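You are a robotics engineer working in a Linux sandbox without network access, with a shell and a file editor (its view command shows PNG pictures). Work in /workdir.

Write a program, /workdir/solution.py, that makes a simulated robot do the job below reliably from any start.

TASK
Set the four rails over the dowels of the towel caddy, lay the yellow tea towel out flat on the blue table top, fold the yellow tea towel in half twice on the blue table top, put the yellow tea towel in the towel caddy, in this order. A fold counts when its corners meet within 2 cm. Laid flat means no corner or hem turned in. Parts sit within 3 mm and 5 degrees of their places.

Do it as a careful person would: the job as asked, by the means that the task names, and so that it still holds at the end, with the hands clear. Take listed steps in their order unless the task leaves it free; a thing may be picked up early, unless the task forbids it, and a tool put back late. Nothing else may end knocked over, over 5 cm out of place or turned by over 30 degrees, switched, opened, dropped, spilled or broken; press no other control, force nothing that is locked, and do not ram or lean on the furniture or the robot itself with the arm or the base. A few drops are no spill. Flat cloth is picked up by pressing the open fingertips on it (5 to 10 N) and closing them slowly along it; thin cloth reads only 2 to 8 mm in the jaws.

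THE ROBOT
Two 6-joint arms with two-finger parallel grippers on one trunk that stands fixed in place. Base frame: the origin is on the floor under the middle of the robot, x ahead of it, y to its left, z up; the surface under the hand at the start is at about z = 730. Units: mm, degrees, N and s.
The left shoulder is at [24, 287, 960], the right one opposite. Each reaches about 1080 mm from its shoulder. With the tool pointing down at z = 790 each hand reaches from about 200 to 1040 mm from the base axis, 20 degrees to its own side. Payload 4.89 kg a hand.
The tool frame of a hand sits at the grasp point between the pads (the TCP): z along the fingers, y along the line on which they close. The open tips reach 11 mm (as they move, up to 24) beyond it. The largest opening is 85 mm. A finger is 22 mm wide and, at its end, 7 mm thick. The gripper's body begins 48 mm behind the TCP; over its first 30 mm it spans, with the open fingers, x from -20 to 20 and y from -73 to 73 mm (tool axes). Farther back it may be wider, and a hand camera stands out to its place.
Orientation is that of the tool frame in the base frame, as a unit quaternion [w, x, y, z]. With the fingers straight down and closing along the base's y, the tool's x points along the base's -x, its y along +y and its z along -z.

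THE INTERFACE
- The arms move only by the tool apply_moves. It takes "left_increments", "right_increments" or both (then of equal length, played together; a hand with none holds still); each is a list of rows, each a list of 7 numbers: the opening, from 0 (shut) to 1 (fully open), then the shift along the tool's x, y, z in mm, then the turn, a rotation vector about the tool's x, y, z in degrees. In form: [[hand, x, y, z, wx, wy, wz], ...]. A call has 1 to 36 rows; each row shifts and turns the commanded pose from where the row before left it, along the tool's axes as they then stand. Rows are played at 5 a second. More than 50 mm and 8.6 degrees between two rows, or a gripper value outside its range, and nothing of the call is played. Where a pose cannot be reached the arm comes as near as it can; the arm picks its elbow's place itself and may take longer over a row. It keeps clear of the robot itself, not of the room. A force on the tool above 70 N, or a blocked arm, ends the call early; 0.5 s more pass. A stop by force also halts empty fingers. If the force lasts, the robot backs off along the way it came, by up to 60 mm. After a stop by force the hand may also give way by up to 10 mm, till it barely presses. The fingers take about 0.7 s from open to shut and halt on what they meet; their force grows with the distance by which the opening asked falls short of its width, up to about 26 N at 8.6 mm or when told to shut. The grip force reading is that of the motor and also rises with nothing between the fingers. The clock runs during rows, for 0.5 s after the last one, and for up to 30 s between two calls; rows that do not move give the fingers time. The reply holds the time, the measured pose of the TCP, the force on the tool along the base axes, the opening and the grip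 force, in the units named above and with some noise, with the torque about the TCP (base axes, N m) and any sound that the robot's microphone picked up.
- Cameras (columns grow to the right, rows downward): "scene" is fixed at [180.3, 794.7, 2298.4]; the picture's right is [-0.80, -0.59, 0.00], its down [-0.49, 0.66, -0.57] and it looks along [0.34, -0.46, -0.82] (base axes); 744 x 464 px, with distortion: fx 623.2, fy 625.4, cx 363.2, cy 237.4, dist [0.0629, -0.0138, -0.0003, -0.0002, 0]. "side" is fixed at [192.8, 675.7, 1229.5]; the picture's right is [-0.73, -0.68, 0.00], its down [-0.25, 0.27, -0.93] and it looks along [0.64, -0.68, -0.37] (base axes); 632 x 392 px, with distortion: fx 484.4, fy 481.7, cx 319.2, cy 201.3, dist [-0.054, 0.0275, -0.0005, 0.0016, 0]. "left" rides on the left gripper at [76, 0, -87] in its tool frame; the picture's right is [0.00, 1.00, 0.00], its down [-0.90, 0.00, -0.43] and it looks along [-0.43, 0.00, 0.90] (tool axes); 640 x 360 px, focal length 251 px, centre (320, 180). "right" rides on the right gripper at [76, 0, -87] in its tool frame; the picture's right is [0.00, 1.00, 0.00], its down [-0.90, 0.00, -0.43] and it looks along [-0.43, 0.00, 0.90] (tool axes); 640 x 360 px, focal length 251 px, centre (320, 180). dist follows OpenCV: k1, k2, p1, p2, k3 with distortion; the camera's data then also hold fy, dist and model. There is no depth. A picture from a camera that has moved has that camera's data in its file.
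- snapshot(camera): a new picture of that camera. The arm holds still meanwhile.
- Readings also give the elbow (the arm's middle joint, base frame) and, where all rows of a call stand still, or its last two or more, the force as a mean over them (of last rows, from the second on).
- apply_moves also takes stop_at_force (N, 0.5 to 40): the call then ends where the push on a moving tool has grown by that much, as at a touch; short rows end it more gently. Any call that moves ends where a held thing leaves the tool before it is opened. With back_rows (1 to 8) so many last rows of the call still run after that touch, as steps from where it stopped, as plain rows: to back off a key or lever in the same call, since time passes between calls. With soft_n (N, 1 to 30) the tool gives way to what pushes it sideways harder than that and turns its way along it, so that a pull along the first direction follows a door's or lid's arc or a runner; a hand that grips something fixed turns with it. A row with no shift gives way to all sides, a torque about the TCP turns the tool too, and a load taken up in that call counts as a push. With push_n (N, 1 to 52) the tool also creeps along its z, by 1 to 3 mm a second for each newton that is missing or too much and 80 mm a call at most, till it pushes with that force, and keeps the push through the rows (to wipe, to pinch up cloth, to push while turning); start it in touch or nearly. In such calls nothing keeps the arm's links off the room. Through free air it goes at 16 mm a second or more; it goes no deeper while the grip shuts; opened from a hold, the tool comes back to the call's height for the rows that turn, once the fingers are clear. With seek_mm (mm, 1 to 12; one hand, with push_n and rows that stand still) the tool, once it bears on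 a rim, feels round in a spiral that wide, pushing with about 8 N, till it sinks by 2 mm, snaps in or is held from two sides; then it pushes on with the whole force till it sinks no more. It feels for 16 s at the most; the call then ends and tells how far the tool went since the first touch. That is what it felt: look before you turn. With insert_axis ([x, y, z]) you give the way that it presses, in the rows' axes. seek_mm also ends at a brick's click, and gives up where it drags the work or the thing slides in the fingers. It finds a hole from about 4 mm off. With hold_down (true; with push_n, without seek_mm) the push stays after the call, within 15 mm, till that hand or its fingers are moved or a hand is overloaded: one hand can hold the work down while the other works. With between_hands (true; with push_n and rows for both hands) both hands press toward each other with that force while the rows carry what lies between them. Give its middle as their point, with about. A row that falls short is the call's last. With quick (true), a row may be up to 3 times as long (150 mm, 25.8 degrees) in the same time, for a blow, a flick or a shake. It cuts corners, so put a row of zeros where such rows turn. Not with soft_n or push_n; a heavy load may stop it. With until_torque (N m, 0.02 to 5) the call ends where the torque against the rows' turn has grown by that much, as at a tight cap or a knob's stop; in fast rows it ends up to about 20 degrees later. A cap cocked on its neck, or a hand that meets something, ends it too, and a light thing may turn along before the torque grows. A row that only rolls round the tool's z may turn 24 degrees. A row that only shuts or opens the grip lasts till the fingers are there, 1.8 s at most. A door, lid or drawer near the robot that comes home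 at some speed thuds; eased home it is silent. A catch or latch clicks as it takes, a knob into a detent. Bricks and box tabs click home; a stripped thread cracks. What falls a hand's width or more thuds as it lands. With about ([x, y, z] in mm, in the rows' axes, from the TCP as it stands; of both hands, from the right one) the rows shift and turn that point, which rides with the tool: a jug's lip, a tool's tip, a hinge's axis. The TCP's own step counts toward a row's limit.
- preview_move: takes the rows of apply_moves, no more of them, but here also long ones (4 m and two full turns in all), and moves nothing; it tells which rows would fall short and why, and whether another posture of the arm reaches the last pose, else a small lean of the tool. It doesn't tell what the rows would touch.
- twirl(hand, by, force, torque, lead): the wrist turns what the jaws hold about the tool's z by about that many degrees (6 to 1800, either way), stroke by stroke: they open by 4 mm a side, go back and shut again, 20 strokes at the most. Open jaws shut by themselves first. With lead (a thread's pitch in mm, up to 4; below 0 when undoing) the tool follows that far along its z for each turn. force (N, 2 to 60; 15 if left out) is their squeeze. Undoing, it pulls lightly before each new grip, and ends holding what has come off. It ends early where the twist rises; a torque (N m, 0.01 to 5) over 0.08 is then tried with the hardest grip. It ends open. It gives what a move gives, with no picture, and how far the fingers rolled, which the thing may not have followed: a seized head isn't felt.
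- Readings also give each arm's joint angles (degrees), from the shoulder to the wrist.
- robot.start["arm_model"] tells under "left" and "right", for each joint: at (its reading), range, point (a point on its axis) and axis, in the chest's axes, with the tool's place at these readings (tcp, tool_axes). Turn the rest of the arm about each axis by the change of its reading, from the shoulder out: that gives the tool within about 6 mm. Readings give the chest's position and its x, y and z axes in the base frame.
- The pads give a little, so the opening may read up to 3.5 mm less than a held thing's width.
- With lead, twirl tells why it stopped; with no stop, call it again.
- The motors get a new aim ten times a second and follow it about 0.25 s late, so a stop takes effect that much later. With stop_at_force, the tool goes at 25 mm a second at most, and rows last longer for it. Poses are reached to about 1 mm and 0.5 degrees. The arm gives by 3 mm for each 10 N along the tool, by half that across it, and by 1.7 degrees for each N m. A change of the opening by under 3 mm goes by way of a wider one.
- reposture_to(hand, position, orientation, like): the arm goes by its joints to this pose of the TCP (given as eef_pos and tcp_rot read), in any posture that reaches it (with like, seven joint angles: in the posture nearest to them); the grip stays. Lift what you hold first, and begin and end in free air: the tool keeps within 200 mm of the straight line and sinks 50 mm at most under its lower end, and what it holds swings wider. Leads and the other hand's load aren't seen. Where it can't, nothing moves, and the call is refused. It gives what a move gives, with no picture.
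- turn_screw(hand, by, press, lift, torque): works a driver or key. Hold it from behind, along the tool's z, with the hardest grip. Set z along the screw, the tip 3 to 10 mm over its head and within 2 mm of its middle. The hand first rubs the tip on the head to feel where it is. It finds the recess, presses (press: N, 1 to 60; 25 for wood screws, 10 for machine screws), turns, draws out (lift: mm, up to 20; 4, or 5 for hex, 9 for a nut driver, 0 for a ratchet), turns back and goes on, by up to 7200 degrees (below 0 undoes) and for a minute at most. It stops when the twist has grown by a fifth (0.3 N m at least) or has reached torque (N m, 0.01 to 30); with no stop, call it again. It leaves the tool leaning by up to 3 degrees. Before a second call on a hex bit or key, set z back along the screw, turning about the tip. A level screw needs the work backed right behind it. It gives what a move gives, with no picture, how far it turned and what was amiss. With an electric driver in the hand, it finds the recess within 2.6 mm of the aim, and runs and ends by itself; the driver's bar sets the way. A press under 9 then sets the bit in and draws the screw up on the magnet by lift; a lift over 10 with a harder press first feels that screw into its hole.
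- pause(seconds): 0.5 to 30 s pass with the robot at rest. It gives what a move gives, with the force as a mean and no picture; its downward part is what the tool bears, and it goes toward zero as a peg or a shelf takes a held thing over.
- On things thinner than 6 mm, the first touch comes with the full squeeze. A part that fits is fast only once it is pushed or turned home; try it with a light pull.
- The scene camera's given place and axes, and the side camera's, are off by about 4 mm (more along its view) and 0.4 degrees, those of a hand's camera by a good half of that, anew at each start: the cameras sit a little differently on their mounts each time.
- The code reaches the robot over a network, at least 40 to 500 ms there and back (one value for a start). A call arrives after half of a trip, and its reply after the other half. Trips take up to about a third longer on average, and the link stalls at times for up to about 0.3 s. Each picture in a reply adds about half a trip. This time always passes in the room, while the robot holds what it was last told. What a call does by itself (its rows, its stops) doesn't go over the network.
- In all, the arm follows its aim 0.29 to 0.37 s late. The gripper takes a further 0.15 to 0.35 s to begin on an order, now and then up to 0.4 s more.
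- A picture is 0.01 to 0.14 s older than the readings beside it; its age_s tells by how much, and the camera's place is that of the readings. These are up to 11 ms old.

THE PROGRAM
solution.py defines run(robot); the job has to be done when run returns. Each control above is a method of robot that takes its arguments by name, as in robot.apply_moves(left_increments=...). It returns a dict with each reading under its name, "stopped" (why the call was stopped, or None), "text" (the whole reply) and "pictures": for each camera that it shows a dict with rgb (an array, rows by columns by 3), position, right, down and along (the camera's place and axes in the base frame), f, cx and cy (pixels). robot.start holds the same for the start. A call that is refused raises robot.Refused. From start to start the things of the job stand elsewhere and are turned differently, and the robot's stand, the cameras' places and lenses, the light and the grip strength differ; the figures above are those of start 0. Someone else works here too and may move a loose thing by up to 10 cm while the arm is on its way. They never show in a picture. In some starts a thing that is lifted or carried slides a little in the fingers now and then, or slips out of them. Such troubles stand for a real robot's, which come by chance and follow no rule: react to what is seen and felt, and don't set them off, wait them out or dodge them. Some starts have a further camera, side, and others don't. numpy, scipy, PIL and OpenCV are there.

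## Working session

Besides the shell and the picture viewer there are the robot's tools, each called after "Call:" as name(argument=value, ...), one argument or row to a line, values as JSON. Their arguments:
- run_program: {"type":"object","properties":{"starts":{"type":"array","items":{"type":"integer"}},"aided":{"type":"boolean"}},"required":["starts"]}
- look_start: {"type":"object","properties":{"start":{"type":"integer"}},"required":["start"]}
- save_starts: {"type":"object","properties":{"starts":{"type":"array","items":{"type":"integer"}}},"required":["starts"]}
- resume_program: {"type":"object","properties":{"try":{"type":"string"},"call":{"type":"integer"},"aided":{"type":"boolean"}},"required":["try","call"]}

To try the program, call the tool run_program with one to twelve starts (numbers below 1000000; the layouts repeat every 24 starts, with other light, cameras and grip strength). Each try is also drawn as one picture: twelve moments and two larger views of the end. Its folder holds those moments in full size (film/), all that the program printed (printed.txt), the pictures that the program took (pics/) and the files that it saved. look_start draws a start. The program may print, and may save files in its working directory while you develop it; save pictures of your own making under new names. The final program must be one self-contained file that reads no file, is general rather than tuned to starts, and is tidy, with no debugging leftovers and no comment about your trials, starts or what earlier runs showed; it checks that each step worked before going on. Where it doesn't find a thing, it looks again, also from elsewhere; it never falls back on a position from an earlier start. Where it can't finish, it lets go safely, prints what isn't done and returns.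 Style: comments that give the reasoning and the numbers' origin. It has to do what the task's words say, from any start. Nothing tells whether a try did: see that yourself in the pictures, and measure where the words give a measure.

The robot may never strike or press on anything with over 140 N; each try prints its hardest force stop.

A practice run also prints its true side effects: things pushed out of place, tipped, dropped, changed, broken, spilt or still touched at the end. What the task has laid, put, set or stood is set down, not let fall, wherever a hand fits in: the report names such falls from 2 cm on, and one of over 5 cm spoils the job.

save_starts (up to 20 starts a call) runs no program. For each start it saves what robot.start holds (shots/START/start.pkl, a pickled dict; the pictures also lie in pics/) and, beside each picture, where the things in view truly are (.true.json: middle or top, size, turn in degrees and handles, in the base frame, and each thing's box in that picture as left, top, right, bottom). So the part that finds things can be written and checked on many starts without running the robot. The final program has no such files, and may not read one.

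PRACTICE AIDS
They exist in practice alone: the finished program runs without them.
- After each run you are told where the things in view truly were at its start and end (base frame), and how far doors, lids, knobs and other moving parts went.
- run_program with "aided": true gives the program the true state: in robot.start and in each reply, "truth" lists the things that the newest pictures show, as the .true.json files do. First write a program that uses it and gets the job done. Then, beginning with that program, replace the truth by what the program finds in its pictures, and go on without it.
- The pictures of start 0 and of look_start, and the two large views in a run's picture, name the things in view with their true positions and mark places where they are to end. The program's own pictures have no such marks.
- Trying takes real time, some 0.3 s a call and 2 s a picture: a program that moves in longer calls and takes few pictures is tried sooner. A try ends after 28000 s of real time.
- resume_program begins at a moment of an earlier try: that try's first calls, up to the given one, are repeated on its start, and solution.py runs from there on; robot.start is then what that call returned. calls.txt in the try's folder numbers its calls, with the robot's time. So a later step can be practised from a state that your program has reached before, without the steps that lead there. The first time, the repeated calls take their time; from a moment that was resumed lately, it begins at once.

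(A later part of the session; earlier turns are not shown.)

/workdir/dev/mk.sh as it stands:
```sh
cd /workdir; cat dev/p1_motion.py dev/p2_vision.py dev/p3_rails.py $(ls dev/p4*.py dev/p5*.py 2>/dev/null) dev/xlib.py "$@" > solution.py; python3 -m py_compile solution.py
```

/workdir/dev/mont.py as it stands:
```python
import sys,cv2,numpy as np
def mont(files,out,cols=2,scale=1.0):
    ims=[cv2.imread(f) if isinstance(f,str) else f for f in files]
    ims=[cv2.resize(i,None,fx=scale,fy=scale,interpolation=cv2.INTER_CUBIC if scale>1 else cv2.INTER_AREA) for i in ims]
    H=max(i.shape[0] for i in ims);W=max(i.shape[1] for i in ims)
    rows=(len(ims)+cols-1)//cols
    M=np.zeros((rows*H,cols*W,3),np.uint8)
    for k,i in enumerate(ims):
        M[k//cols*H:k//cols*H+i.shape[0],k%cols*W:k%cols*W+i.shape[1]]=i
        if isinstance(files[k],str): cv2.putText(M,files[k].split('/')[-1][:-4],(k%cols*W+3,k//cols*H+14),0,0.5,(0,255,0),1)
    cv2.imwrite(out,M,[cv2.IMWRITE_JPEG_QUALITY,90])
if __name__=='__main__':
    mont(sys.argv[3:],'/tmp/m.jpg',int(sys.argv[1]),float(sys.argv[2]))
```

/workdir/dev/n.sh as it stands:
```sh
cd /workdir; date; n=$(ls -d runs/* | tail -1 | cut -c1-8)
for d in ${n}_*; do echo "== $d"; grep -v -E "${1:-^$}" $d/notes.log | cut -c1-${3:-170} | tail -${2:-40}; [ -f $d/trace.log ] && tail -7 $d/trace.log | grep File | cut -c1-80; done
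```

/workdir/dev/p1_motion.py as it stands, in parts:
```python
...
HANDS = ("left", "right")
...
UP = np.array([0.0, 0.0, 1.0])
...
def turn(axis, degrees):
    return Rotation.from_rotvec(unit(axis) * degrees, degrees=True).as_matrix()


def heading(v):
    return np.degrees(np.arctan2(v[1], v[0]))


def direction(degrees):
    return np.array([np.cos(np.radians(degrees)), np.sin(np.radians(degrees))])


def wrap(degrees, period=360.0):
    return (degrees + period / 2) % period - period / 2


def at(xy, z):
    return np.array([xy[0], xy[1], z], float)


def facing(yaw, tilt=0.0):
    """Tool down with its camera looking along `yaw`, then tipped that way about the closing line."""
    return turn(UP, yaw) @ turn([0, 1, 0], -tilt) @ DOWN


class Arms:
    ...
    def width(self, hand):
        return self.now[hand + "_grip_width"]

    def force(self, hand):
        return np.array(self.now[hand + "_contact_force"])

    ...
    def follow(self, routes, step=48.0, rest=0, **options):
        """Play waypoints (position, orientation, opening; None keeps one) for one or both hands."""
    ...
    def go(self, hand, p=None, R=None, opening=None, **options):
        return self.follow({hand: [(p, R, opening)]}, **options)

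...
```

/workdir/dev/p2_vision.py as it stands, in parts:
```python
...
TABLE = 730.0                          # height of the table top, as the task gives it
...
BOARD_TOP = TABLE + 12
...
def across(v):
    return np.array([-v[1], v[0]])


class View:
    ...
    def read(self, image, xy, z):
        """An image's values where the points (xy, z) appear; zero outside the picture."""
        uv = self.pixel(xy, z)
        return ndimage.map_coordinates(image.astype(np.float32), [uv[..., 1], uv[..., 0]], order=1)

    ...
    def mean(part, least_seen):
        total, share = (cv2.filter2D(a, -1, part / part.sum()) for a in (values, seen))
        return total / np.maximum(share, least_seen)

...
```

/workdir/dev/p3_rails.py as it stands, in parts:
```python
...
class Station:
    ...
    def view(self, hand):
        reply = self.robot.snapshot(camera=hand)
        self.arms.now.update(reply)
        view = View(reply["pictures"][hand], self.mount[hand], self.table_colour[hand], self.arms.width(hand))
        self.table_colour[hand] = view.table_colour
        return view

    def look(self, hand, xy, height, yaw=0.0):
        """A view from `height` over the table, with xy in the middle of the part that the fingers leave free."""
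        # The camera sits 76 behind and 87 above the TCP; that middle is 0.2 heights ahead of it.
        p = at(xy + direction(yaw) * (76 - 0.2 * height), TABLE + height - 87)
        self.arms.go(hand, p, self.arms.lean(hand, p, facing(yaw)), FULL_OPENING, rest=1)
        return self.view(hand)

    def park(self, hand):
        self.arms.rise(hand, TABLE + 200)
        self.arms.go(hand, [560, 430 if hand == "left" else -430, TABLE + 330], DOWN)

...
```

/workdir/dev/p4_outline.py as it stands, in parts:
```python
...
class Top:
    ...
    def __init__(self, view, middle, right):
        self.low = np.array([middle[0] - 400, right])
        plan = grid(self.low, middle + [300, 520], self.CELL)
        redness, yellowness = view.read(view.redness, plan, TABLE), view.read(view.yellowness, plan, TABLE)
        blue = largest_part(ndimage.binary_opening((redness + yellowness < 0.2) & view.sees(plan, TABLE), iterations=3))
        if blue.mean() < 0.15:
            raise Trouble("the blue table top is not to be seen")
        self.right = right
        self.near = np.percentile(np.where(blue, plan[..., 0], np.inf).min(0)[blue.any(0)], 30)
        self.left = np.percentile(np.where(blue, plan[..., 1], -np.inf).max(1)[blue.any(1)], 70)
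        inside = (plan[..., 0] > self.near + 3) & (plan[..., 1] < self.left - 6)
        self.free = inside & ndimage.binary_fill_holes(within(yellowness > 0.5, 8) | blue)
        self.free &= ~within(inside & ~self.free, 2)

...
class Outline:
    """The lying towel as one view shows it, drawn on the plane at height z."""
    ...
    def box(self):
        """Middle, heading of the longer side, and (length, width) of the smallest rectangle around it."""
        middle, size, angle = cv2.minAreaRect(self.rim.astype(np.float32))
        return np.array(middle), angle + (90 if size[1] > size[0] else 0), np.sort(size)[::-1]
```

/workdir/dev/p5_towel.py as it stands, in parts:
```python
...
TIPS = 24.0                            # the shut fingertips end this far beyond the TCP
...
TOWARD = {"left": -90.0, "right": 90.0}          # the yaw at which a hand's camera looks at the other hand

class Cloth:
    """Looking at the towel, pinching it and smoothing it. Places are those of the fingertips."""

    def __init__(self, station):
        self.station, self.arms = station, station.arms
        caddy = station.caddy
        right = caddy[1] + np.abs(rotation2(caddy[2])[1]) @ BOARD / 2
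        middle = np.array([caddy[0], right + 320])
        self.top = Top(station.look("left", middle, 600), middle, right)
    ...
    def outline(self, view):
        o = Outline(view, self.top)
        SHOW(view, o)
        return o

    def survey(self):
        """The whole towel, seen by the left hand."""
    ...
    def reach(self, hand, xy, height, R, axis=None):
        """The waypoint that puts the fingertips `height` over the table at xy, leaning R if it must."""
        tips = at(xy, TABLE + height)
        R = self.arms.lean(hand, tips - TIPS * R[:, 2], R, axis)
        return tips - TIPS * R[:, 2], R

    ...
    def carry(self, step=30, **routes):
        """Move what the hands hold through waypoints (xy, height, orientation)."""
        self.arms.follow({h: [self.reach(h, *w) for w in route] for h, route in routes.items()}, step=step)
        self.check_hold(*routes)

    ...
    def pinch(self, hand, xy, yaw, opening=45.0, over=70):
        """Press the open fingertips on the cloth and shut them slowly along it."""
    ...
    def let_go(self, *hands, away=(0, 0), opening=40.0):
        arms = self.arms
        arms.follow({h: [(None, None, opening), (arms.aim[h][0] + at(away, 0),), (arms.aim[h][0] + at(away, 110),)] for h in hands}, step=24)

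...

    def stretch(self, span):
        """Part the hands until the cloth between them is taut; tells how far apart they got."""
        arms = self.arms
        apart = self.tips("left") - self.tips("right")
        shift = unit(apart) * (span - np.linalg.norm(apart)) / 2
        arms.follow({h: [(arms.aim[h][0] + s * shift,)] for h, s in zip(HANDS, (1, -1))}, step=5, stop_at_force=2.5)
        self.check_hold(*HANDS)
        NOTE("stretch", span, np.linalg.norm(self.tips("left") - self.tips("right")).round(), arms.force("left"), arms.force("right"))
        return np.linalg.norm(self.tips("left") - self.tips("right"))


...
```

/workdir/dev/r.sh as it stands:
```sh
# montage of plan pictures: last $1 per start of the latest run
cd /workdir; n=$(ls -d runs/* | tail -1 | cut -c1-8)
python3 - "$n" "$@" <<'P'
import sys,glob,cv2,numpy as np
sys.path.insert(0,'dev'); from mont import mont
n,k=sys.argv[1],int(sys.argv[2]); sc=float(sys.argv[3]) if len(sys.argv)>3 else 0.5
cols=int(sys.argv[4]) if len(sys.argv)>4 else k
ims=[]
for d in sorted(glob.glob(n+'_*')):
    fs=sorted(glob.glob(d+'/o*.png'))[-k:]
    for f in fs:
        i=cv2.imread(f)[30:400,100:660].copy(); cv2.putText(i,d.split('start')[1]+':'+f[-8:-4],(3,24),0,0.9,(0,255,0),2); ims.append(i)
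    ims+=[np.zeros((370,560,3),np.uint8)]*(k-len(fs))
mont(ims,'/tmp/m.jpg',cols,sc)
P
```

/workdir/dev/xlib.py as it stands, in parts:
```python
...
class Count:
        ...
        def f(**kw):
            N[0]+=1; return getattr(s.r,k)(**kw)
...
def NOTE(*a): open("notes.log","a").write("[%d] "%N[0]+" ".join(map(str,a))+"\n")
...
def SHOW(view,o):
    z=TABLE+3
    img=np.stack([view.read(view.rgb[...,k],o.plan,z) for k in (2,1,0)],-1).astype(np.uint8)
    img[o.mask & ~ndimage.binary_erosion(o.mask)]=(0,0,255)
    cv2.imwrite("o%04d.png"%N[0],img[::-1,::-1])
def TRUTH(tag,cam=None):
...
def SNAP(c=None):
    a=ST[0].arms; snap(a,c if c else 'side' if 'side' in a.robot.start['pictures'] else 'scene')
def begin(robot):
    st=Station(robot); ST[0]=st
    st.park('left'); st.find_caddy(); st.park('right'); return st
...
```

```bash
cd /workdir && sh dev/n.sh "pinch" 60
```

```text
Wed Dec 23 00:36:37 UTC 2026
== runs/029_start4
[8] TRIAL a 0 -88 2.1 2.1 corner-tips [  9.   9. -14.]
[12]    after [-3. -1.] 598
[20] TRIAL b 1 -87 2.4 2.4 corner-tips [ -7. -20. -21.]
[24]    after [-21.  -2.] 609
[32] TRIAL c 2 45 1.4 1.2 corner-tips [ 18.   5. -14.]
[36]    after [11. -2.] 594
[44] TRIAL d 3 -45 2.2 2.2 corner-tips [  8.   7. -21.]
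[48]    after [4. 2.] 596
[56] TRIAL e 0 -46 3.6 3.6 corner-tips [-12.  11.  21.]
[60]    after [  2. -12.] 579
[68] TRIAL f 1 -2 2.5 2.5 corner-tips [-14. -19. -20.]
[72]    after [ -2. -21.] 596
[80] TRIAL g 2 46 2.5 2.5 corner-tips [  7.  -8. -12.]
[84]    after [ 12. -10.] 591
[92] TRIAL h 3 -89 2.6 2.6 corner-tips [-2. 17. -1.]
[96]    after [-22. -10.] 556
[104] TRIAL b 0 -95 2.5 2.5 corner-tips [ 1. 20.  7.]
[108]    after [-11.  -1.] 588
[116] TRIAL c 1 -45 2.9 2.9 corner-tips [-4. -6. -9.]
[120]    after [ -9. -11.] 552
[128] TRIAL d 2 48 1.2 1.2 corner-tips [ 17. -25. -41.]
[132]    after [ 14. -19.] 592
[140] TRIAL e 3 47 2.2 2.2 corner-tips [ 2. 38. -4.]
[144]    after [-2. 17.] 554
[152] TRIAL f 0 1 2.3 2.3 corner-tips [-19.  22. -13.]
[156]    after [ 1. 15.] 591
[164] TRIAL g 1 -45 2.3 2.3 corner-tips [ -3.  -7. -10.]
[168]    after [-11. -15.] 559
[176] TRIAL h 2 -91 2.6 2.6 corner-tips [ -1. -11.   4.]
[180]    after [21.  4.] 595
[188] TRIAL a 3 -90 2.5 2.5 corner-tips [-17.  21. -21.]
[192]    after [ -3. -11.] 542
[200] TRIAL c 0 43 1.8 1.8 corner-tips [ -4.  16. -24.]
[204]    after [-6. 21.] 588
[212] TRIAL d 1 -45 2.5 2.5 corner-tips [-13.  -5. -18.]
[216]    after [-15.  -2.] 551
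[224] TRIAL e 2 -44 3.1 3.1 corner-tips [32. -8. 13.]
[228]    after [3. 0.] 590
[236] TRIAL f 3 4 2.1 2.1 corner-tips [ 35.  15. -22.]
[240]    after [ 2. 16.] 554
[248] TRIAL g 0 44 2.4 2.4 corner-tips [ -0.   2. -12.]
[252]    after [16. -7.] 563
[260] TRIAL h 1 -89 2.9 2.9 corner-tips [-11. -23. -17.]
[264]    after [-29.  -4.] 571
[272] TRIAL a 2 -91 3.6 3.6 corner-tips [ -0. -14.  -9.]
[276]    after [19.  2.] 583
[284] TRIAL b 3 -88 2.3 2.3 corner-tips [ -9.  14. -22.]
[288]    after [-18. -15.] 550
```

```bash
cd /workdir && tail -32 runs/008_start0/solution.py | cut -c1-220; tail -12 runs/008_start0/printed.txt | cut -c1-200; tail -12 runs/024_start0/printed.txt | cut -c1-200
```

```text
        a.follow({h:[(None,None,w*(1-i/rows)) for i in range(rows+1)]},push_n=force)
        a.go(h,a.aim[h][0]+[0,0,8])
    a.follow({h:[(a.aim[h][0]+[0,0,lift],)] for h in spots})
    print('PINCH',[a.width(h) for h in spots])
def drag(a,h,p,q,R=DOWN,force=4,w=0):
    R=a.lean(h,at(p,750),R)
    a.follow({h:[(at(p,840),R,w),(at(p,768),)]})
    a.go(h,at(p,735),step=6,stop_at_force=3,rest=0)
    a.go(h,at(q,a.aim[h][0][2]),step=10,push_n=force)
    a.go(h,a.aim[h][0]+[0,0,60])
def run(robot):
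    a=Arms(Count(robot)); y0=-1
    C=tw(a,'left')
    drag(a,'left',[900,500],[915,530])
    drag(a,'left',[660,70],[645,85])
    a.go('left',[640,470,860],DOWN,85); C=tw(a,'left')
    a.go('left',[660,y0+280,1200],DOWN,85);C=tw(a,'left')
    nr,nl,fl,fr=C[:,:2]
    u=unit(fr+fl-nr-nl); v=np.array([-u[1],u[0]]); yaw=heading(u)
    R={'left':facing(yaw-90),'right':facing(yaw+90)}
    P={'right':nr+v*20+u*10,'left':nl-v*20+u*10}
    pinch(a,{h:(P[h],R[h]) for h in HANDS},w=40,lift=25); tw(a,'left'); snap(a,'right')
    a.follow({h:[(at(P[h]-u*120,790),)] for h in HANDS},step=25); C=tw(a,'left'); snap(a,'right')
    nr,nl,fl,fr=C[:,:2]
    Q={'right':fr+v*20-u*15,'left':fl-v*20-u*15}
    S={h:a.aim[h][0][:2] for h in HANDS}
    a.follow({h:[(at(S[h]+(Q[h]-S[h])*f,z),) for f,z in((0.2,850),(0.5,885),(0.8,830),(1,765))] for h in HANDS},step=25)
    tw(a,'left'); snap(a,'right'); snap(a,'side')
    a.follow({h:[(None,None,25)] for h in HANDS}); tw(a,'left')
    a.follow({h:[(at(Q[h]+u*45,762),),(at(Q[h]+u*45,850),)] for h in HANDS},step=15)
    a.follow({'right':[([560,y0-330,1000],DOWN)],'left':[([600,y0+280,1100],DOWN,85)]})
    C=tw(a,'left')
TOWEL [[809, 73, 767], [801, 534, 757], [818, 548, 731], [852, 60, 740]] 0.51 767.0 [52, 461, 34, 489] call 32
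Traceback (most recent call last):
  File "solution.py", line 189, in run
    a.follow({h:[(at(Q[h]+u*45,762),),(at(Q[h]+u*45,850),)] for h in HANDS},step=15)
    ~~~~~~~~^^^^^^^^^^^^^^^^^^^^^^^^^^^^^^^^^^^^^^^^^^^^^^^^^^^^^^^^^^^^^^^^^^^^^^^^
  File "solution.py", line 129, in follow
    raise Trouble([line for line in reply["text"].split("\n") if "out of reach" in line][0])
<run_path>.Trouble: right hand out of reach, approached as far as the arm can: row 3 (row 3: joint 3 at its end (1 is at the shoulder); short by 13.0 mm and 0.0 degrees)
TOWEL [[856, 64, 735], [819, 543, 735], [818, 548, 731], [854, 59, 736]] 0.51 743.0 [5, 480, 6, 490] call 3
PINCH 7.1
TOWEL [[849, 52, 770], [820, 525, 735], [819, 530, 731], [842, 44, 756]] 0.48 777.0 [18, 475, 6, 487] call 8
TOWEL [[858, 36, 947], [829, 384, 736], [828, 389, 731], [850, 15, 938]] 0.38 950.0 [24, 408, 7, 428] call 10
TOWEL [[823, 358, 766], [830, 384, 735], [829, 389, 731], [819, 331, 770]] 0.26 770.0 [28, 41, 6, 71] call 15
TOWEL [[825, 376, 749], [831, 384, 733], [830, 388, 731], [823, 367, 752]] 0.26 762.0 [10, 19, 5, 31] call 18
TOWEL [[820, 437, 744], [826, 443, 733], [825, 447, 731], [824, 430, 742]] 0.26 752.0 [8, 14, 5, 20] call 21
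```

```bash
cd /workdir && cat > dev/p6_fold.py <<'E'


# ---------------------------------------------------------------- folding and putting away

class Folder:
    """Folds the flat towel, long hem to long hem and then end to end, and lays it in the caddy."""

    def __init__(self, cloth):
        self.cloth, self.arms, self.station = cloth, cloth.arms, cloth.station

    def first_fold(self, flat):
        cloth, arms = self.cloth, self.arms
        ahead, left = flat.axes()
        inward = {"left": -left, "right": left}
        R = {"left": facing(heading(-left)), "right": facing(heading(left))}
        grip = {h: flat.corner(-ahead - inward[h]).tip + 20 * inward[h] + 13 * ahead for h in HANDS}
        for h in HANDS:
            cloth.pinch(h, grip[h], heading(inward[h]), opening=42)
        # Drawing the towel nearer pulls it smooth and brings its far hem into the right arm's reach.
        far = flat.corner(ahead - left).tip
        draw = np.array([min(cloth.near + 215 - far[0], -20), 0])
        cloth.carry(**{h: [(grip[h], 25, R[h]), (grip[h] + draw, 36, R[h]), (grip[h] + draw + 65 * ahead, 96, R[h]),
                           (grip[h] + draw + 150 * ahead, 131, R[h])] for h in HANDS}, step=25)
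        goal = {}
        for h in HANDS:
            corner = cloth.outline(self.station.view(h)).corner(ahead - inward[h]).tip
            expected = flat.corner(ahead - inward[h]).tip + draw
            NOTE("far corner", h, corner.round(), expected.round())
            goal[h] = corner + 20 * inward[h] - 15 * ahead
        TRUTH("arc")
        cloth.carry(**{h: [(goal[h] - 65 * ahead, 76, R[h]), (goal[h], 11, R[h])] for h in HANDS}, step=25)
        cloth.let_go(*HANDS, away=45 * ahead, opening=25)
        self.station.park("right")

    def second_fold(self, strip):
        cloth, arms = self.cloth, self.arms
        ahead, left = strip.axes()
        ends = [strip.corner(s * ahead - left).tip for s in (-1, 1)]
        grip = np.mean(ends, axis=0) + 18 * left
        R = facing(heading(ahead))
        cloth.pinch("left", grip, heading(ahead), opening=55)
        cloth.carry(left=[(grip, 30, R), (grip - 20 * left, 120, R), (grip - 40 * left, 205, R)], step=25)
        lying = cloth.outline(self.station.view("left"))
        goal = np.mean([lying.corner(s * ahead + 2 * left).tip for s in (-1, 1)], axis=0) - 36 * left
        NOTE("goal", goal.round()); TRUTH("arc2")
        rolled = turn(at(ahead, 0), -50) @ R
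        cloth.carry(left=[(goal - 120 * left, 145, rolled), (goal - 40 * left, 70, rolled)], step=25)
        cloth.carry(left=[(goal, 40, rolled), (goal, 20, rolled)], step=15)
        cloth.let_go("left", away=60 * left, opening=20)

    def stow(self, packet):
        cloth, arms, caddy = self.cloth, self.arms, self.station.caddy
        ahead, left = packet.axes()
        grip = np.mean([packet.corner(s * ahead - left).tip for s in (-1, 1)], axis=0) + 21 * left
        self.station.park("left")
        cloth.pinch("right", grip, heading(ahead), opening=62)
        R, along = facing(heading(ahead)), direction(caddy[2])
        cloth.carry(right=[(grip, 40, R), (grip + 40 * left, 160, R), (grip + 60 * left, 290, R)], step=20)
        TRUTH("lifted", "scene"); SNAP()
        R = facing(caddy[2] + 90)
        cloth.carry(right=[(caddy[:2] - 110 * along, 290, R)], step=25)
        SNAP()
        cloth.carry(right=[(caddy[:2] + s * along, z, R) for s, z in ((-120, 235), (-90, 195), (10, 90))], step=15)
        TRUTH("down", "scene"); SNAP()
        cloth.carry(right=[(caddy[:2] + 73 * along, 30, R)], step=15)
        TRUTH("down", "scene"); SNAP()
        cloth.let_go("right", away=25 * along, opening=30)
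E
python3 - <<'E'
import re
p='/workdir/dev/p4_outline.py'; s=open(p).read()
s+='''
    def axes(self):
        """The directions of that rectangle's sides that point most nearly ahead and to the left."""
        ahead = direction(wrap(self.box()[1], 90))
        return ahead, across(ahead)
'''
open(p,'w').write(s)
E
sed -i 's#dev/p5\*.py#dev/p5*.py dev/p6*.py#' dev/mk.sh
cat > dev/ex21.py <<'E'
def rep(c,tag,o=None):
    o=o or c.survey(); TRUTH(tag); m,ang,size=o.box(); NOTE(tag,'box',m.round(),round(ang,1),size.round(),'fill',round(o.area/size.prod(),3)); return o
def main(robot):
    st=begin(robot); c=Cloth(st); f=Folder(c)
    o=rep(c,'flat')
    f.first_fold(o); o=rep(c,'fold1')
    f.second_fold(o); o=rep(c,'fold2')
    f.stow(o)
    v=st.look('right',st.caddy[:2],450); o=Outline(v,c.top,BOARD_TOP+6); SHOW(v,o); rep(c,'caddy',o); SNAP()
E
sh dev/mk.sh dev/ex21.py
```

```text
(no output)
```

Call:
resume_program(
  try="runs/027_start4",
  call=99,
  aided=true,
)

```text
start 4: the program ran to its end; ended at 316 s after 59 calls; force stops 0; side effects: none; picture: runs/030_start4/film.png
truly, at the start (base frame, mm): caddy rail middle [730.0, -300.0, 750.0], turned -1.0 degrees; caddy rail middle [717.0, -342.0, 750.0], turned -2.0 degrees; caddy rail middle [775.0, -382.0, 750.0], turned 0.0 degrees; caddy rail middle [799.0, -450.0, 750.0], turned 9.0 degrees; yellow tea towel middle [811.0, 307.0, 754.0], its own corners [[887.0, 383.0, 731.0], [885.0, 245.0, 731.0], [824.0, 245.0, 803.0], [783.0, 405.0, 731.0]], 22% lying open; blue table top top [860.0, 10.0, 730.0], turned -90.0 degrees; towel caddy top [785.0, -125.0, 742.0], turned -90.0 degrees; towel caddy middle [785.0, -125.0, 743.0], turned -90.0 degrees
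truly, at the end (base frame, mm): caddy rail middle [730.0, -300.0, 750.0], turned -1.0 degrees; caddy rail middle [717.0, -342.0, 750.0], turned -2.0 degrees; caddy rail middle [775.0, -382.0, 750.0], turned 0.0 degrees; caddy rail middle [799.0, -450.0, 750.0], turned 9.0 degrees; yellow tea towel middle [779.0, -136.0, 754.0], its own corners [[699.0, -123.0, 757.0], [659.0, -93.0, 743.0], [667.0, -58.0, 743.0], [676.0, -100.0, 743.0]], 22% lying open; blue table top top [860.0, 10.0, 730.0], turned -90.0 degrees; towel caddy top [785.0, -125.0, 742.0], turned -90.0 degrees; towel caddy middle [785.0, -125.0, 743.0], turned -90.0 degrees; caddy leaflet middle [1044.0, -180.0, 870.0], turned -90.0 degrees
```

```bash
cd /workdir && sh dev/n.sh "spot|fit" 60; sh dev/r.sh 9 0.7 3
```

```text
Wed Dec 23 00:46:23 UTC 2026
== runs/030_start4
[10] TRUE flat [[590,535,731],[601,42,731],[957,53,731],[945,546,731]] 1.0 736.0 [355, 493, 356, 493]
[10] flat box [770. 297.] 91.2 [496. 354.] fill 0.977
[14] pinch left [605. 513.] -89 3.3
[18] pinch right [615.  71.] 91 2.6
[20] far corner left [775. 543.] [793. 541.]
[21] far corner right [788.  54.] [804.  63.]
[21] TRUE arc [[607,532,858],[608,49,858],[786,52,731],[776,544,731]] 0.57 874.0 [212, 483, 219, 492]
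[27] TRUE fold1 [[773,539,739],[748,54,736],[806,56,731],[831,540,731]] 0.51 747.0 [59, 486, 58, 485]
[27] fold1 box [726. 303.] 86.9 [495. 185.] fill 0.943
[31] pinch left [719.  80.] -3 9.1
[33] goal [733. 349.]
[33] TRUE arc2 [[761,375,738],[726,15,958],[761,-24,926],[821,377,731]] 0.37 958.0 [60, 423, 61, 450]
[38] TRUE fold2 [[762,429,734],[754,453,733],[826,429,732],[825,430,731]] 0.26 761.0 [63, 25, 76, 2]
[38] fold2 box [731. 332.] 87.3 [258. 180.] fill 0.929
[44] pinch right [727. 230.] -3 12.6
[46] TRUE lifted [[754,295,820],[783,300,812],[822,293,837],[769,235,773]] 0.08 1047.0 [78, 30, 47, 101]
[51] TRUE down [[690,-136,745],[645,-74,743],[610,-75,741],[673,-101,743]] 0.17 850.0 [39, 77, 35, 68]
[54] TRUE down [[699,-122,757],[659,-93,743],[669,-59,743],[676,-100,743]] 0.2 792.0 [35, 51, 35, 42]
[58] TRUE caddy [[699,-123,757],[659,-93,743],[667,-58,743],[676,-100,743]] 0.22 790.0 [35, 52, 36, 43]
[58] caddy box [ 781. -137.] 8.1 [236. 182.] fill 0.828
```

View /tmp/m.jpg

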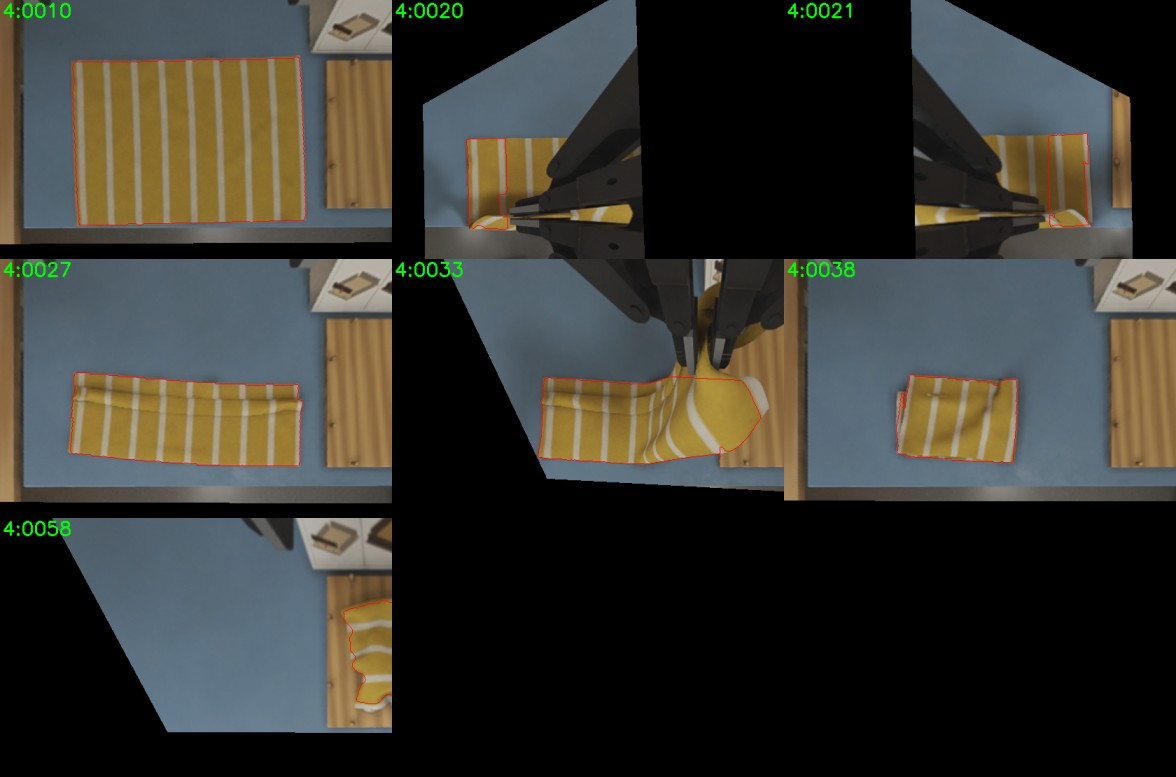

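```bash
cd /workdir && grep PINCH runs/008_start0/printed.txt | tail -2; ls runs/030_start4/pics/*.png | tail -12; python3 - <<'P'
import cv2,glob,sys
sys.path.insert(0,'dev'); from mont import mont
fs=sorted(glob.glob('runs/030_start4/pics/*_side.png'))[-5:]+sorted(glob.glob('runs/030_start4/pics/*_right.png'))[-1:]
mont(fs,'/tmp/m.jpg',3,0.8)
P
```

```text
PINCH [2.5, 2.4]
runs/030_start4/pics/158_left.png
runs/030_start4/pics/165_left.png
runs/030_start4/pics/171_left.png
runs/030_start4/pics/180_scene.png
runs/030_start4/pics/181_scene.png
runs/030_start4/pics/183_scene.png
runs/030_start4/pics/185_scene.png
runs/030_start4/pics/186_scene.png
runs/030_start4/pics/188_scene.png
runs/030_start4/pics/189_scene.png
runs/030_start4/pics/192_right.png
runs/030_start4/pics/193_scene.png
```

View /tmp/m.jpg

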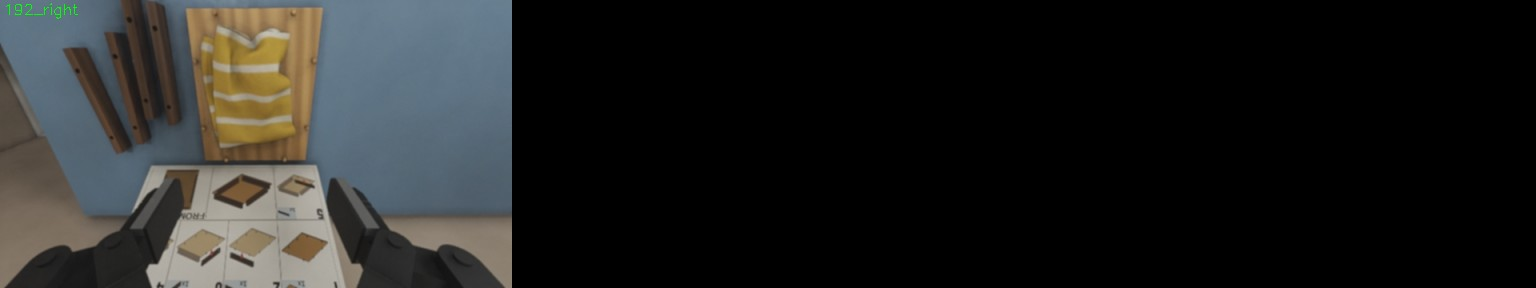

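```bash
cd /workdir && python3 - <<'E'
p='/workdir/dev/p5_towel.py'; s=open(p).read()
s=s.replace('''    def stretch(self, span):''','''    def slide(self, **moves):
        """Press the shut fingers lightly on the cloth at xy and draw it along by a shift: hand=(xy, shift)."""
        arms = self.arms
        R = {h: facing(TOWARD[h]) for h in moves}
        arms.follow({h: [(at(xy, TABLE + TIPS + 80), R[h], 0.0), (at(xy, TABLE + TIPS + 28),)] for h, (xy, _) in moves.items()})
        for h, (xy, _) in moves.items():
            arms.go(h, at(xy, TABLE + 10), step=6, stop_at_force=3)
        arms.follow({h: [(arms.aim[h][0] + at(shift, 0),)] for h, (_, shift) in moves.items()}, step=12, push_n=4)
        arms.follow({h: [(arms.aim[h][0] + 70 * UP,)] for h in moves})

    def take_overhang(self, **places):
        """Grip what hangs over the table's edge at these y, one finger above and one below, so that it stays flat."""
        arms = self.arms
        R = {h: pitched(h, 90) for h in places}
        def tips(h, back, height):
            return at((self.near - back, places[h]), TABLE + height) - TIPS * R[h][:, 2]
        arms.follow({h: [(tips(h, 90, 110), R[h], 60), (tips(h, 90, -25),), (tips(h, 10, -25),)] for h in places})
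        SNAP("left")
        arms.follow({h: [(tips(h, 0, -25),)] for h in places}, step=5, stop_at_force=4)
        arms.follow({h: [(tips(h, 0, 0),), (tips(h, 4, 2), None, 30), (None, None, 0)] for h in places}, step=12)
        NOTE("overhang", [arms.width(h) for h in places], [arms.force(h) for h in places])

    def stretch(self, span):''')
s=s.replace('''class Cloth:''','''def pitched(hand, degrees):
    """Closing along x with the camera on the outer side, and the fingers swung forward from straight down."""
    return turn([0, 1, 0], -degrees) @ facing(TOWARD[hand])


class Cloth:''')
open(p,'w').write(s)
p='/workdir/dev/p6_fold.py'; s=open(p).read()
i=s.index("    def first_fold"); j=s.index("    def second_fold")
s=s[:i]+'''    def first_fold(self, flat):
        cloth, arms = self.cloth, self.arms
        ahead, left = flat.axes()
        inward = {"left": -left, "right": left}
        corner = {h: flat.corner(-ahead - inward[h]).tip for h in HANDS}
        cloth.slide(**{h: (corner[h] + 30 * inward[h] + 60 * ahead, (cloth.near - 33 - corner[h][0], 0)) for h in HANDS})
        TRUTH("slid", "left")
        y = {h: corner[h][1] + 18 * inward[h][1] for h in HANDS}
        cloth.take_overhang(**y)
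        TRUTH("gripped", "left"); SNAP("right")
        way = ((-20, 20, 85), (-105, 36, 70), (-40, 100, 40), (45, 140, 0))
        cloth.carry(**{h: [((cloth.near + x, y[h]), z, pitched(h, a)) for x, z, a in way] for h in HANDS}, step=25)
        goal = {}
        for h in HANDS:
            corner = cloth.outline(self.station.view(h)).corner(ahead - inward[h]).tip
            NOTE("far corner", h, corner.round())
            goal[h] = corner + 18 * inward[h] - 22 * ahead
        TRUTH("arc")
        cloth.carry(**{h: [(goal[h] - 65 * ahead, 80, pitched(h, 0)), (goal[h], 12, pitched(h, 0))] for h in HANDS}, step=25)
        TRUTH("down", "left")
        arms.follow({h: [(None, None, 24), (arms.aim[h][0] + at(18 * ahead, 8),), (arms.aim[h][0] + at(30 * ahead, 100),)] for h in HANDS}, step=15)
        self.station.park("right")

'''+s[j:]
open(p,'w').write(s)
E
cat > dev/ex21.py <<'E'
def rep(c,tag,o=None):
    o=o or c.survey(); TRUTH(tag); m,ang,size=o.box(); NOTE(tag,'box',m.round(),round(ang,1),size.round(),'fill',round(o.area/size.prod(),3)); return o
def main(robot):
    st=begin(robot); c=Cloth(st); f=Folder(c); NOTE('near',c.near)
    o=rep(c,'flat')
    f.first_fold(o); o=rep(c,'fold1')
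    f.second_fold(o); o=rep(c,'fold2')
E
sh dev/mk.sh dev/ex21.py
```

```text
(no output)
```

Call:
resume_program(
  try="runs/027_start4",
  call=99,
  aided=true,
)

```text
start 4: the program ran to its end; ended at 212 s after 13 calls; force stops 0; side effects: none; picture: runs/031_start4/film.png
truly, at the start (base frame, mm): caddy rail middle [730.0, -300.0, 750.0], turned -1.0 degrees; caddy rail middle [717.0, -342.0, 750.0], turned -2.0 degrees; caddy rail middle [775.0, -382.0, 750.0], turned 0.0 degrees; caddy rail middle [799.0, -450.0, 750.0], turned 9.0 degrees; yellow tea towel middle [811.0, 307.0, 754.0], its own corners [[887.0, 383.0, 731.0], [885.0, 245.0, 731.0], [824.0, 245.0, 803.0], [783.0, 405.0, 731.0]], 22% lying open; blue table top top [860.0, 10.0, 730.0], turned -90.0 degrees; towel caddy top [785.0, -125.0, 742.0], turned -90.0 degrees; towel caddy middle [785.0, -125.0, 743.0], turned -90.0 degrees
truly, at the end (base frame, mm): caddy rail middle [730.0, -300.0, 750.0], turned -1.0 degrees; caddy rail middle [717.0, -342.0, 750.0], turned -2.0 degrees; caddy rail middle [775.0, -382.0, 750.0], turned 0.0 degrees; caddy rail middle [799.0, -450.0, 750.0], turned 9.0 degrees; yellow tea towel middle [772.0, 293.0, 731.0], its own corners [[590.0, 535.0, 731.0], [601.0, 42.0, 731.0], [957.0, 53.0, 731.0], [945.0, 546.0, 731.0]], 100% lying open; blue table top top [860.0, 10.0, 730.0], turned -90.0 degrees; towel caddy top [785.0, -125.0, 742.0], turned -90.0 degrees
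CRASH Trouble('left hand out of reach, approached as far as the arm can: row 1 (row 1: joint 3 at its end (1 is at the shoulder); short by 17.0 mm and 0.0 d 13
```

```bash
cd /workdir && sh dev/n.sh "spot|fit" 60; d=$(ls -d runs/* | tail -1); python3 dev/mont.py 3 0.7 $(ls $d/pics/*.png | tail -n +7 | tail -12)
```

```text
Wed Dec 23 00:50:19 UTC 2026
== runs/031_start4
[10] near 948.869068284801
  File "solution.py", line 140, in go
  File "solution.py", line 132, in followTraceback (most recent call last):
  File "/workdir/dev/mont.py", line 13, in <module>
    mont(sys.argv[3:],'/tmp/m.jpg',int(sys.argv[1]),float(sys.argv[2]))
    ~~~~^^^^^^^^^^^^^^^^^^^^^^^^^^^^^^^^^^^^^^^^^^^^^^^^^^^^^^^^^^^^^^^
  File "/workdir/dev/mont.py", line 5, in mont
    H=max(i.shape[0] for i in ims);W=max(i.shape[1] for i in ims)
ValueError: max() iterable argument is empty
```

View /tmp/m.jpg

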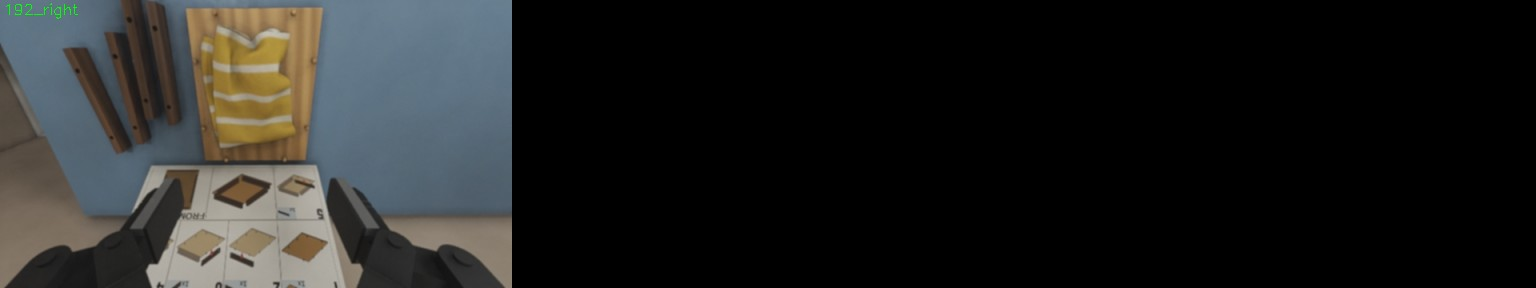

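```bash
cd /workdir && sed -i 's/min(0)\[blue.any(0)\], 30)/min(0)[blue.any(0)], 10)/' dev/p4_outline.py && sh dev/mk.sh dev/ex21.py
```

```text
(no output)
```

Call:
resume_program(
  try="runs/027_start4",
  call=99,
  aided=true,
)

```text
start 4: the program ran to its end; ended at 224 s after 19 calls; force stops 0; side effects: none; picture: runs/032_start4/film.png
truly, at the start (base frame, mm): caddy rail middle [730.0, -300.0, 750.0], turned -1.0 degrees; caddy rail middle [717.0, -342.0, 750.0], turned -2.0 degrees; caddy rail middle [775.0, -382.0, 750.0], turned 0.0 degrees; caddy rail middle [799.0, -450.0, 750.0], turned 9.0 degrees; yellow tea towel middle [811.0, 307.0, 754.0], its own corners [[887.0, 383.0, 731.0], [885.0, 245.0, 731.0], [824.0, 245.0, 803.0], [783.0, 405.0, 731.0]], 22% lying open; blue table top top [860.0, 10.0, 730.0], turned -90.0 degrees; towel caddy top [785.0, -125.0, 742.0], turned -90.0 degrees; towel caddy middle [785.0, -125.0, 743.0], turned -90.0 degrees
truly, at the end (base frame, mm): caddy rail middle [730.0, -300.0, 750.0], turned -1.0 degrees; caddy rail middle [717.0, -342.0, 750.0], turned -2.0 degrees; caddy rail middle [775.0, -382.0, 750.0], turned 0.0 degrees; caddy rail middle [799.0, -450.0, 750.0], turned 9.0 degrees; yellow tea towel middle [730.0, 289.0, 729.0], its own corners [[564.0, 537.0, 709.0], [569.0, 44.0, 699.0], [906.0, 43.0, 731.0], [910.0, 536.0, 731.0]], 97% lying open; blue table top top [860.0, 10.0, 730.0], turned -90.0 degrees; towel caddy top [785.0, -125.0, 742.0], turned -90.0 degrees; towel caddy middle [785.0, -125.0, 743.0], turned -90.0 degrees
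CRASH Trouble("left hand out of reach, approached as far as the arm can: row 8 (row 8: the arm would meet the robot's body; short by 8.0 mm and 5.0 degrees) 19
```

```bash
cd /workdir && sh dev/n.sh "spot|fit" 60; d=$(ls -d runs/* | tail -1); python3 dev/mont.py 3 0.7 $(ls $d/pics/*.png | tail -12)
```

```text
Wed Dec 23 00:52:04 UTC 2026
== runs/032_start4
[10] near 584.7515635115717
[12] TRUE flat [[590,535,731],[601,42,731],[957,53,731],[945,546,731]] 1.0 736.0 [355, 493, 356, 493]
[12] flat box [772. 298.] 91.4 [496. 355.] fill 0.982
[18] TRUE slid [[564,537,709],[570,44,698],[906,43,731],[910,536,731]] 0.97 735.0 [347, 493, 338, 493]
  File "solution.py", line 952, in take_overhang
  File "solution.py", line 132, in follow
```

View /tmp/m.jpg

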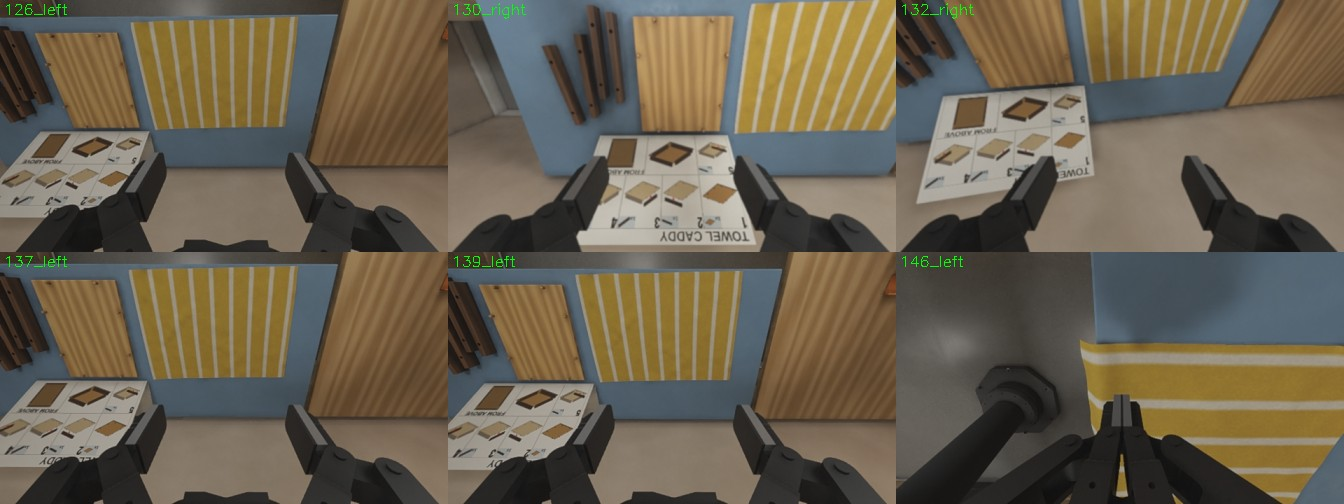

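```bash
cd /workdir && cat > dev/p6_fold.py <<'E'


# ---------------------------------------------------------------- folding and putting away

class Folder:
    """Folds the flat towel, long hem to long hem and then end to end, and lays it in the caddy."""

    def __init__(self, cloth):
        self.cloth, self.arms, self.station = cloth, cloth.arms, cloth.station

    def both(self, y, span, *way, step=25):
        self.cloth.carry(**{h: [((x, y + s * span / 2), z, pitched(h, a)) for x, z, a in way] for h, s in zip(HANDS, (1, -1))}, step=step)

    def first_fold(self, flat):
        cloth, arms = self.cloth, self.arms
        ahead, left = flat.axes()
        inward = {"left": -left, "right": left}
        grip = {h: np.mean([flat.corner(s * ahead - inward[h]).tip for s in (-1, 1)], axis=0) + 14 * inward[h] for h in HANDS}
        for h in HANDS:
            cloth.pinch(h, grip[h], heading(inward[h]), opening=52)
        span, (x, y) = np.linalg.norm(grip["left"] - grip["right"]) - 4, (grip["left"] + grip["right"]) / 2
        self.both(y, span, (x, 40, 0), (x, 185, 0))
        TRUTH("hang", "left")
        y = cloth.right + 290
        self.both(y, span, (cloth.near + 260, 165, 20), (cloth.near + 250, 140, 20), (cloth.near + 160, 65, 35), (cloth.near + 75, 16, 45), step=15)
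        TRUTH("down", "left")
        cloth.let_go(*HANDS, away=(-45, 0), opening=20)
        self.station.park("right")

    def second_fold(self, strip):
        cloth, arms = self.cloth, self.arms
        ahead, left = strip.axes()
        inward = {"left": -ahead, "right": ahead}
        grip = {h: np.mean([strip.corner(s * left - inward[h]).tip for s in (-1, 1)], axis=0) + 16 * inward[h] for h in HANDS}
        cloth.pinch("left", grip["left"], heading(ahead) - 180, opening=56)
        cloth.pinch("right", grip["right"], heading(ahead), opening=56)
        R = {h: arms.aim[h][1] for h in HANDS}
        cloth.carry(**{h: [(grip[h], 40, R[h]), (grip[h], 260, R[h])] for h in HANDS}, step=20)
        TRUTH("hang2", "scene")
        span = np.linalg.norm(grip["left"] - grip["right"])
        y = cloth.right + 160
        self.both(y, span, (cloth.near + 200, 260, 0), step=20)
        self.both(y, span, (cloth.near + 320, 240, 20), (cloth.near + 310, 210, 20), (cloth.near + 180, 90, 35), (cloth.near + 60, 20, 45), step=15)
        TRUTH("down2", "scene")
        cloth.let_go(*HANDS, away=(-45, 0), opening=25)
        self.station.park("right")
E
sh dev/mk.sh dev/ex21.py
```

```text
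(no output)
```

Call:
resume_program(
  try="runs/027_start4",
  call=99,
  aided=true,
)

```text
start 4: the program ran to its end; ended at 261 s after 28 calls; force stops 0; side effects: none; picture: runs/033_start4/film.png
truly, at the start (base frame, mm): caddy rail middle [730.0, -300.0, 750.0], turned -1.0 degrees; caddy rail middle [717.0, -342.0, 750.0], turned -2.0 degrees; caddy rail middle [775.0, -382.0, 750.0], turned 0.0 degrees; caddy rail middle [799.0, -450.0, 750.0], turned 9.0 degrees; yellow tea towel middle [811.0, 307.0, 754.0], its own corners [[887.0, 383.0, 731.0], [885.0, 245.0, 731.0], [824.0, 245.0, 803.0], [783.0, 405.0, 731.0]], 22% lying open; blue table top top [860.0, 10.0, 730.0], turned -90.0 degrees; towel caddy top [785.0, -125.0, 742.0], turned -90.0 degrees; towel caddy middle [785.0, -125.0, 743.0], turned -90.0 degrees
truly, at the end (base frame, mm): caddy rail middle [730.0, -300.0, 750.0], turned -1.0 degrees; caddy rail middle [717.0, -342.0, 750.0], turned -2.0 degrees; caddy rail middle [775.0, -382.0, 750.0], turned 0.0 degrees; caddy rail middle [799.0, -450.0, 750.0], turned 9.0 degrees; yellow tea towel middle [738.0, 284.0, 732.0], its own corners [[786.0, 531.0, 731.0], [757.0, 45.0, 731.0], [811.0, 37.0, 731.0], [821.0, 534.0, 731.0]], 50% lying open; blue table top top [860.0, 10.0, 730.0], turned -90.0 degrees; towel caddy top [785.0, -125.0, 742.0], turned -90.0 degrees; towel caddy middle [785.0, -125.0, 743.0], turned -90.0 degrees
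CRASH Trouble('left hand out of reach, approached as far as the arm can: row 22 (row 22: joint 6 at its end (1 is at the shoulder); short by 6.0 mm and 4.0  28
```

```bash
cd /workdir && sh dev/n.sh "spot|fit" 60; d=$(ls -d runs/* | tail -1); python3 dev/mont.py 3 0.7 $(ls $d/pics/*.png | tail -6)
```

```text
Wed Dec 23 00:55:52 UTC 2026
== runs/033_start4
[8] near 586.0883067956862
[10] TRUE flat [[590,535,731],[601,42,731],[957,53,731],[945,546,731]] 1.0 736.0 [355, 493, 356, 493]
[10] flat box [771. 297.] 91.1 [496. 353.] fill 0.978
[14] pinch left [764. 525.] -89 2.4
[18] pinch right [778.  69.] 91 2.7
[20] TRUE hang [[756,540,751],[768,49,749],[770,47,748],[772,542,750]] 0.11 928.0 [16, 491, 3, 495]
[22] TRUE down [[786,531,731],[757,45,731],[811,37,731],[821,534,731]] 0.5 756.0 [35, 487, 55, 497]
[27] TRUE fold1 [[786,531,731],[757,45,731],[811,37,731],[821,534,731]] 0.5 750.0 [35, 487, 55, 497]
[27] fold1 box [736. 286.] 89.8 [501. 185.] fill 0.923
  File "solution.py", line 914, in pinch
  File "solution.py", line 132, in follow
```

View /tmp/m.jpg

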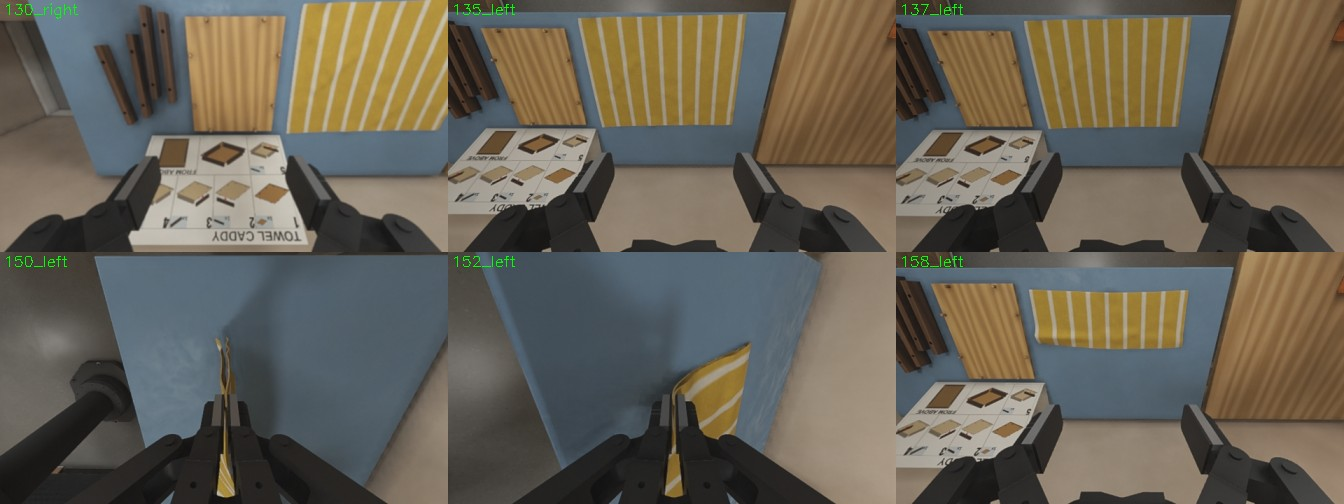

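```bash
cd /workdir && python3 - <<'E'
p='/workdir/dev/p6_fold.py'; s=open(p).read()
s=s.replace('''        self.both(y, span, (cloth.near + 260, 165, 20), (cloth.near + 250, 140, 20), (cloth.near + 160, 65, 35), (cloth.near + 75, 16, 45), step=15)
        TRUTH("down", "left")
        cloth.let_go(*HANDS, away=(-45, 0), opening=20)''','''        self.both(y, span, (cloth.near - 30, 185, 0), (cloth.near - 30, 90, 0), (cloth.near + 60, 60, 0), (cloth.near + 185, 16, 0), step=20)
        TRUTH("down", "left")
        cloth.let_go(*HANDS, away=(30, 0), opening=20)''')
s=s.replace('heading(ahead) - 180, opening=56','heading(ahead), opening=56')
s=s.replace('''[((x, y + s * span / 2), z, pitched(h, a)) for''','''[((x, y + s * span / 2), z, turn([0, 1, 0], -a) @ facing(self.yaw[h])) for''')
s=s.replace('''        span, (x, y) =''','''        self.yaw = TOWARD
        span, (x, y) =''')
s=s.replace('''        y = cloth.right + 160
''','''        y = cloth.right + 130
        self.yaw = {h: 90 for h in HANDS}
''')
s=s.replace("(cloth.near + 320, 240, 20), (cloth.near + 310, 210, 20), (cloth.near + 180, 90, 35)","(cloth.near + 335, 250, 30), (cloth.near + 280, 222, 30), (cloth.near + 170, 110, 35)")
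open(p,'w').write(s)
E
sh dev/mk.sh dev/ex21.py
```

```text
(no output)
```

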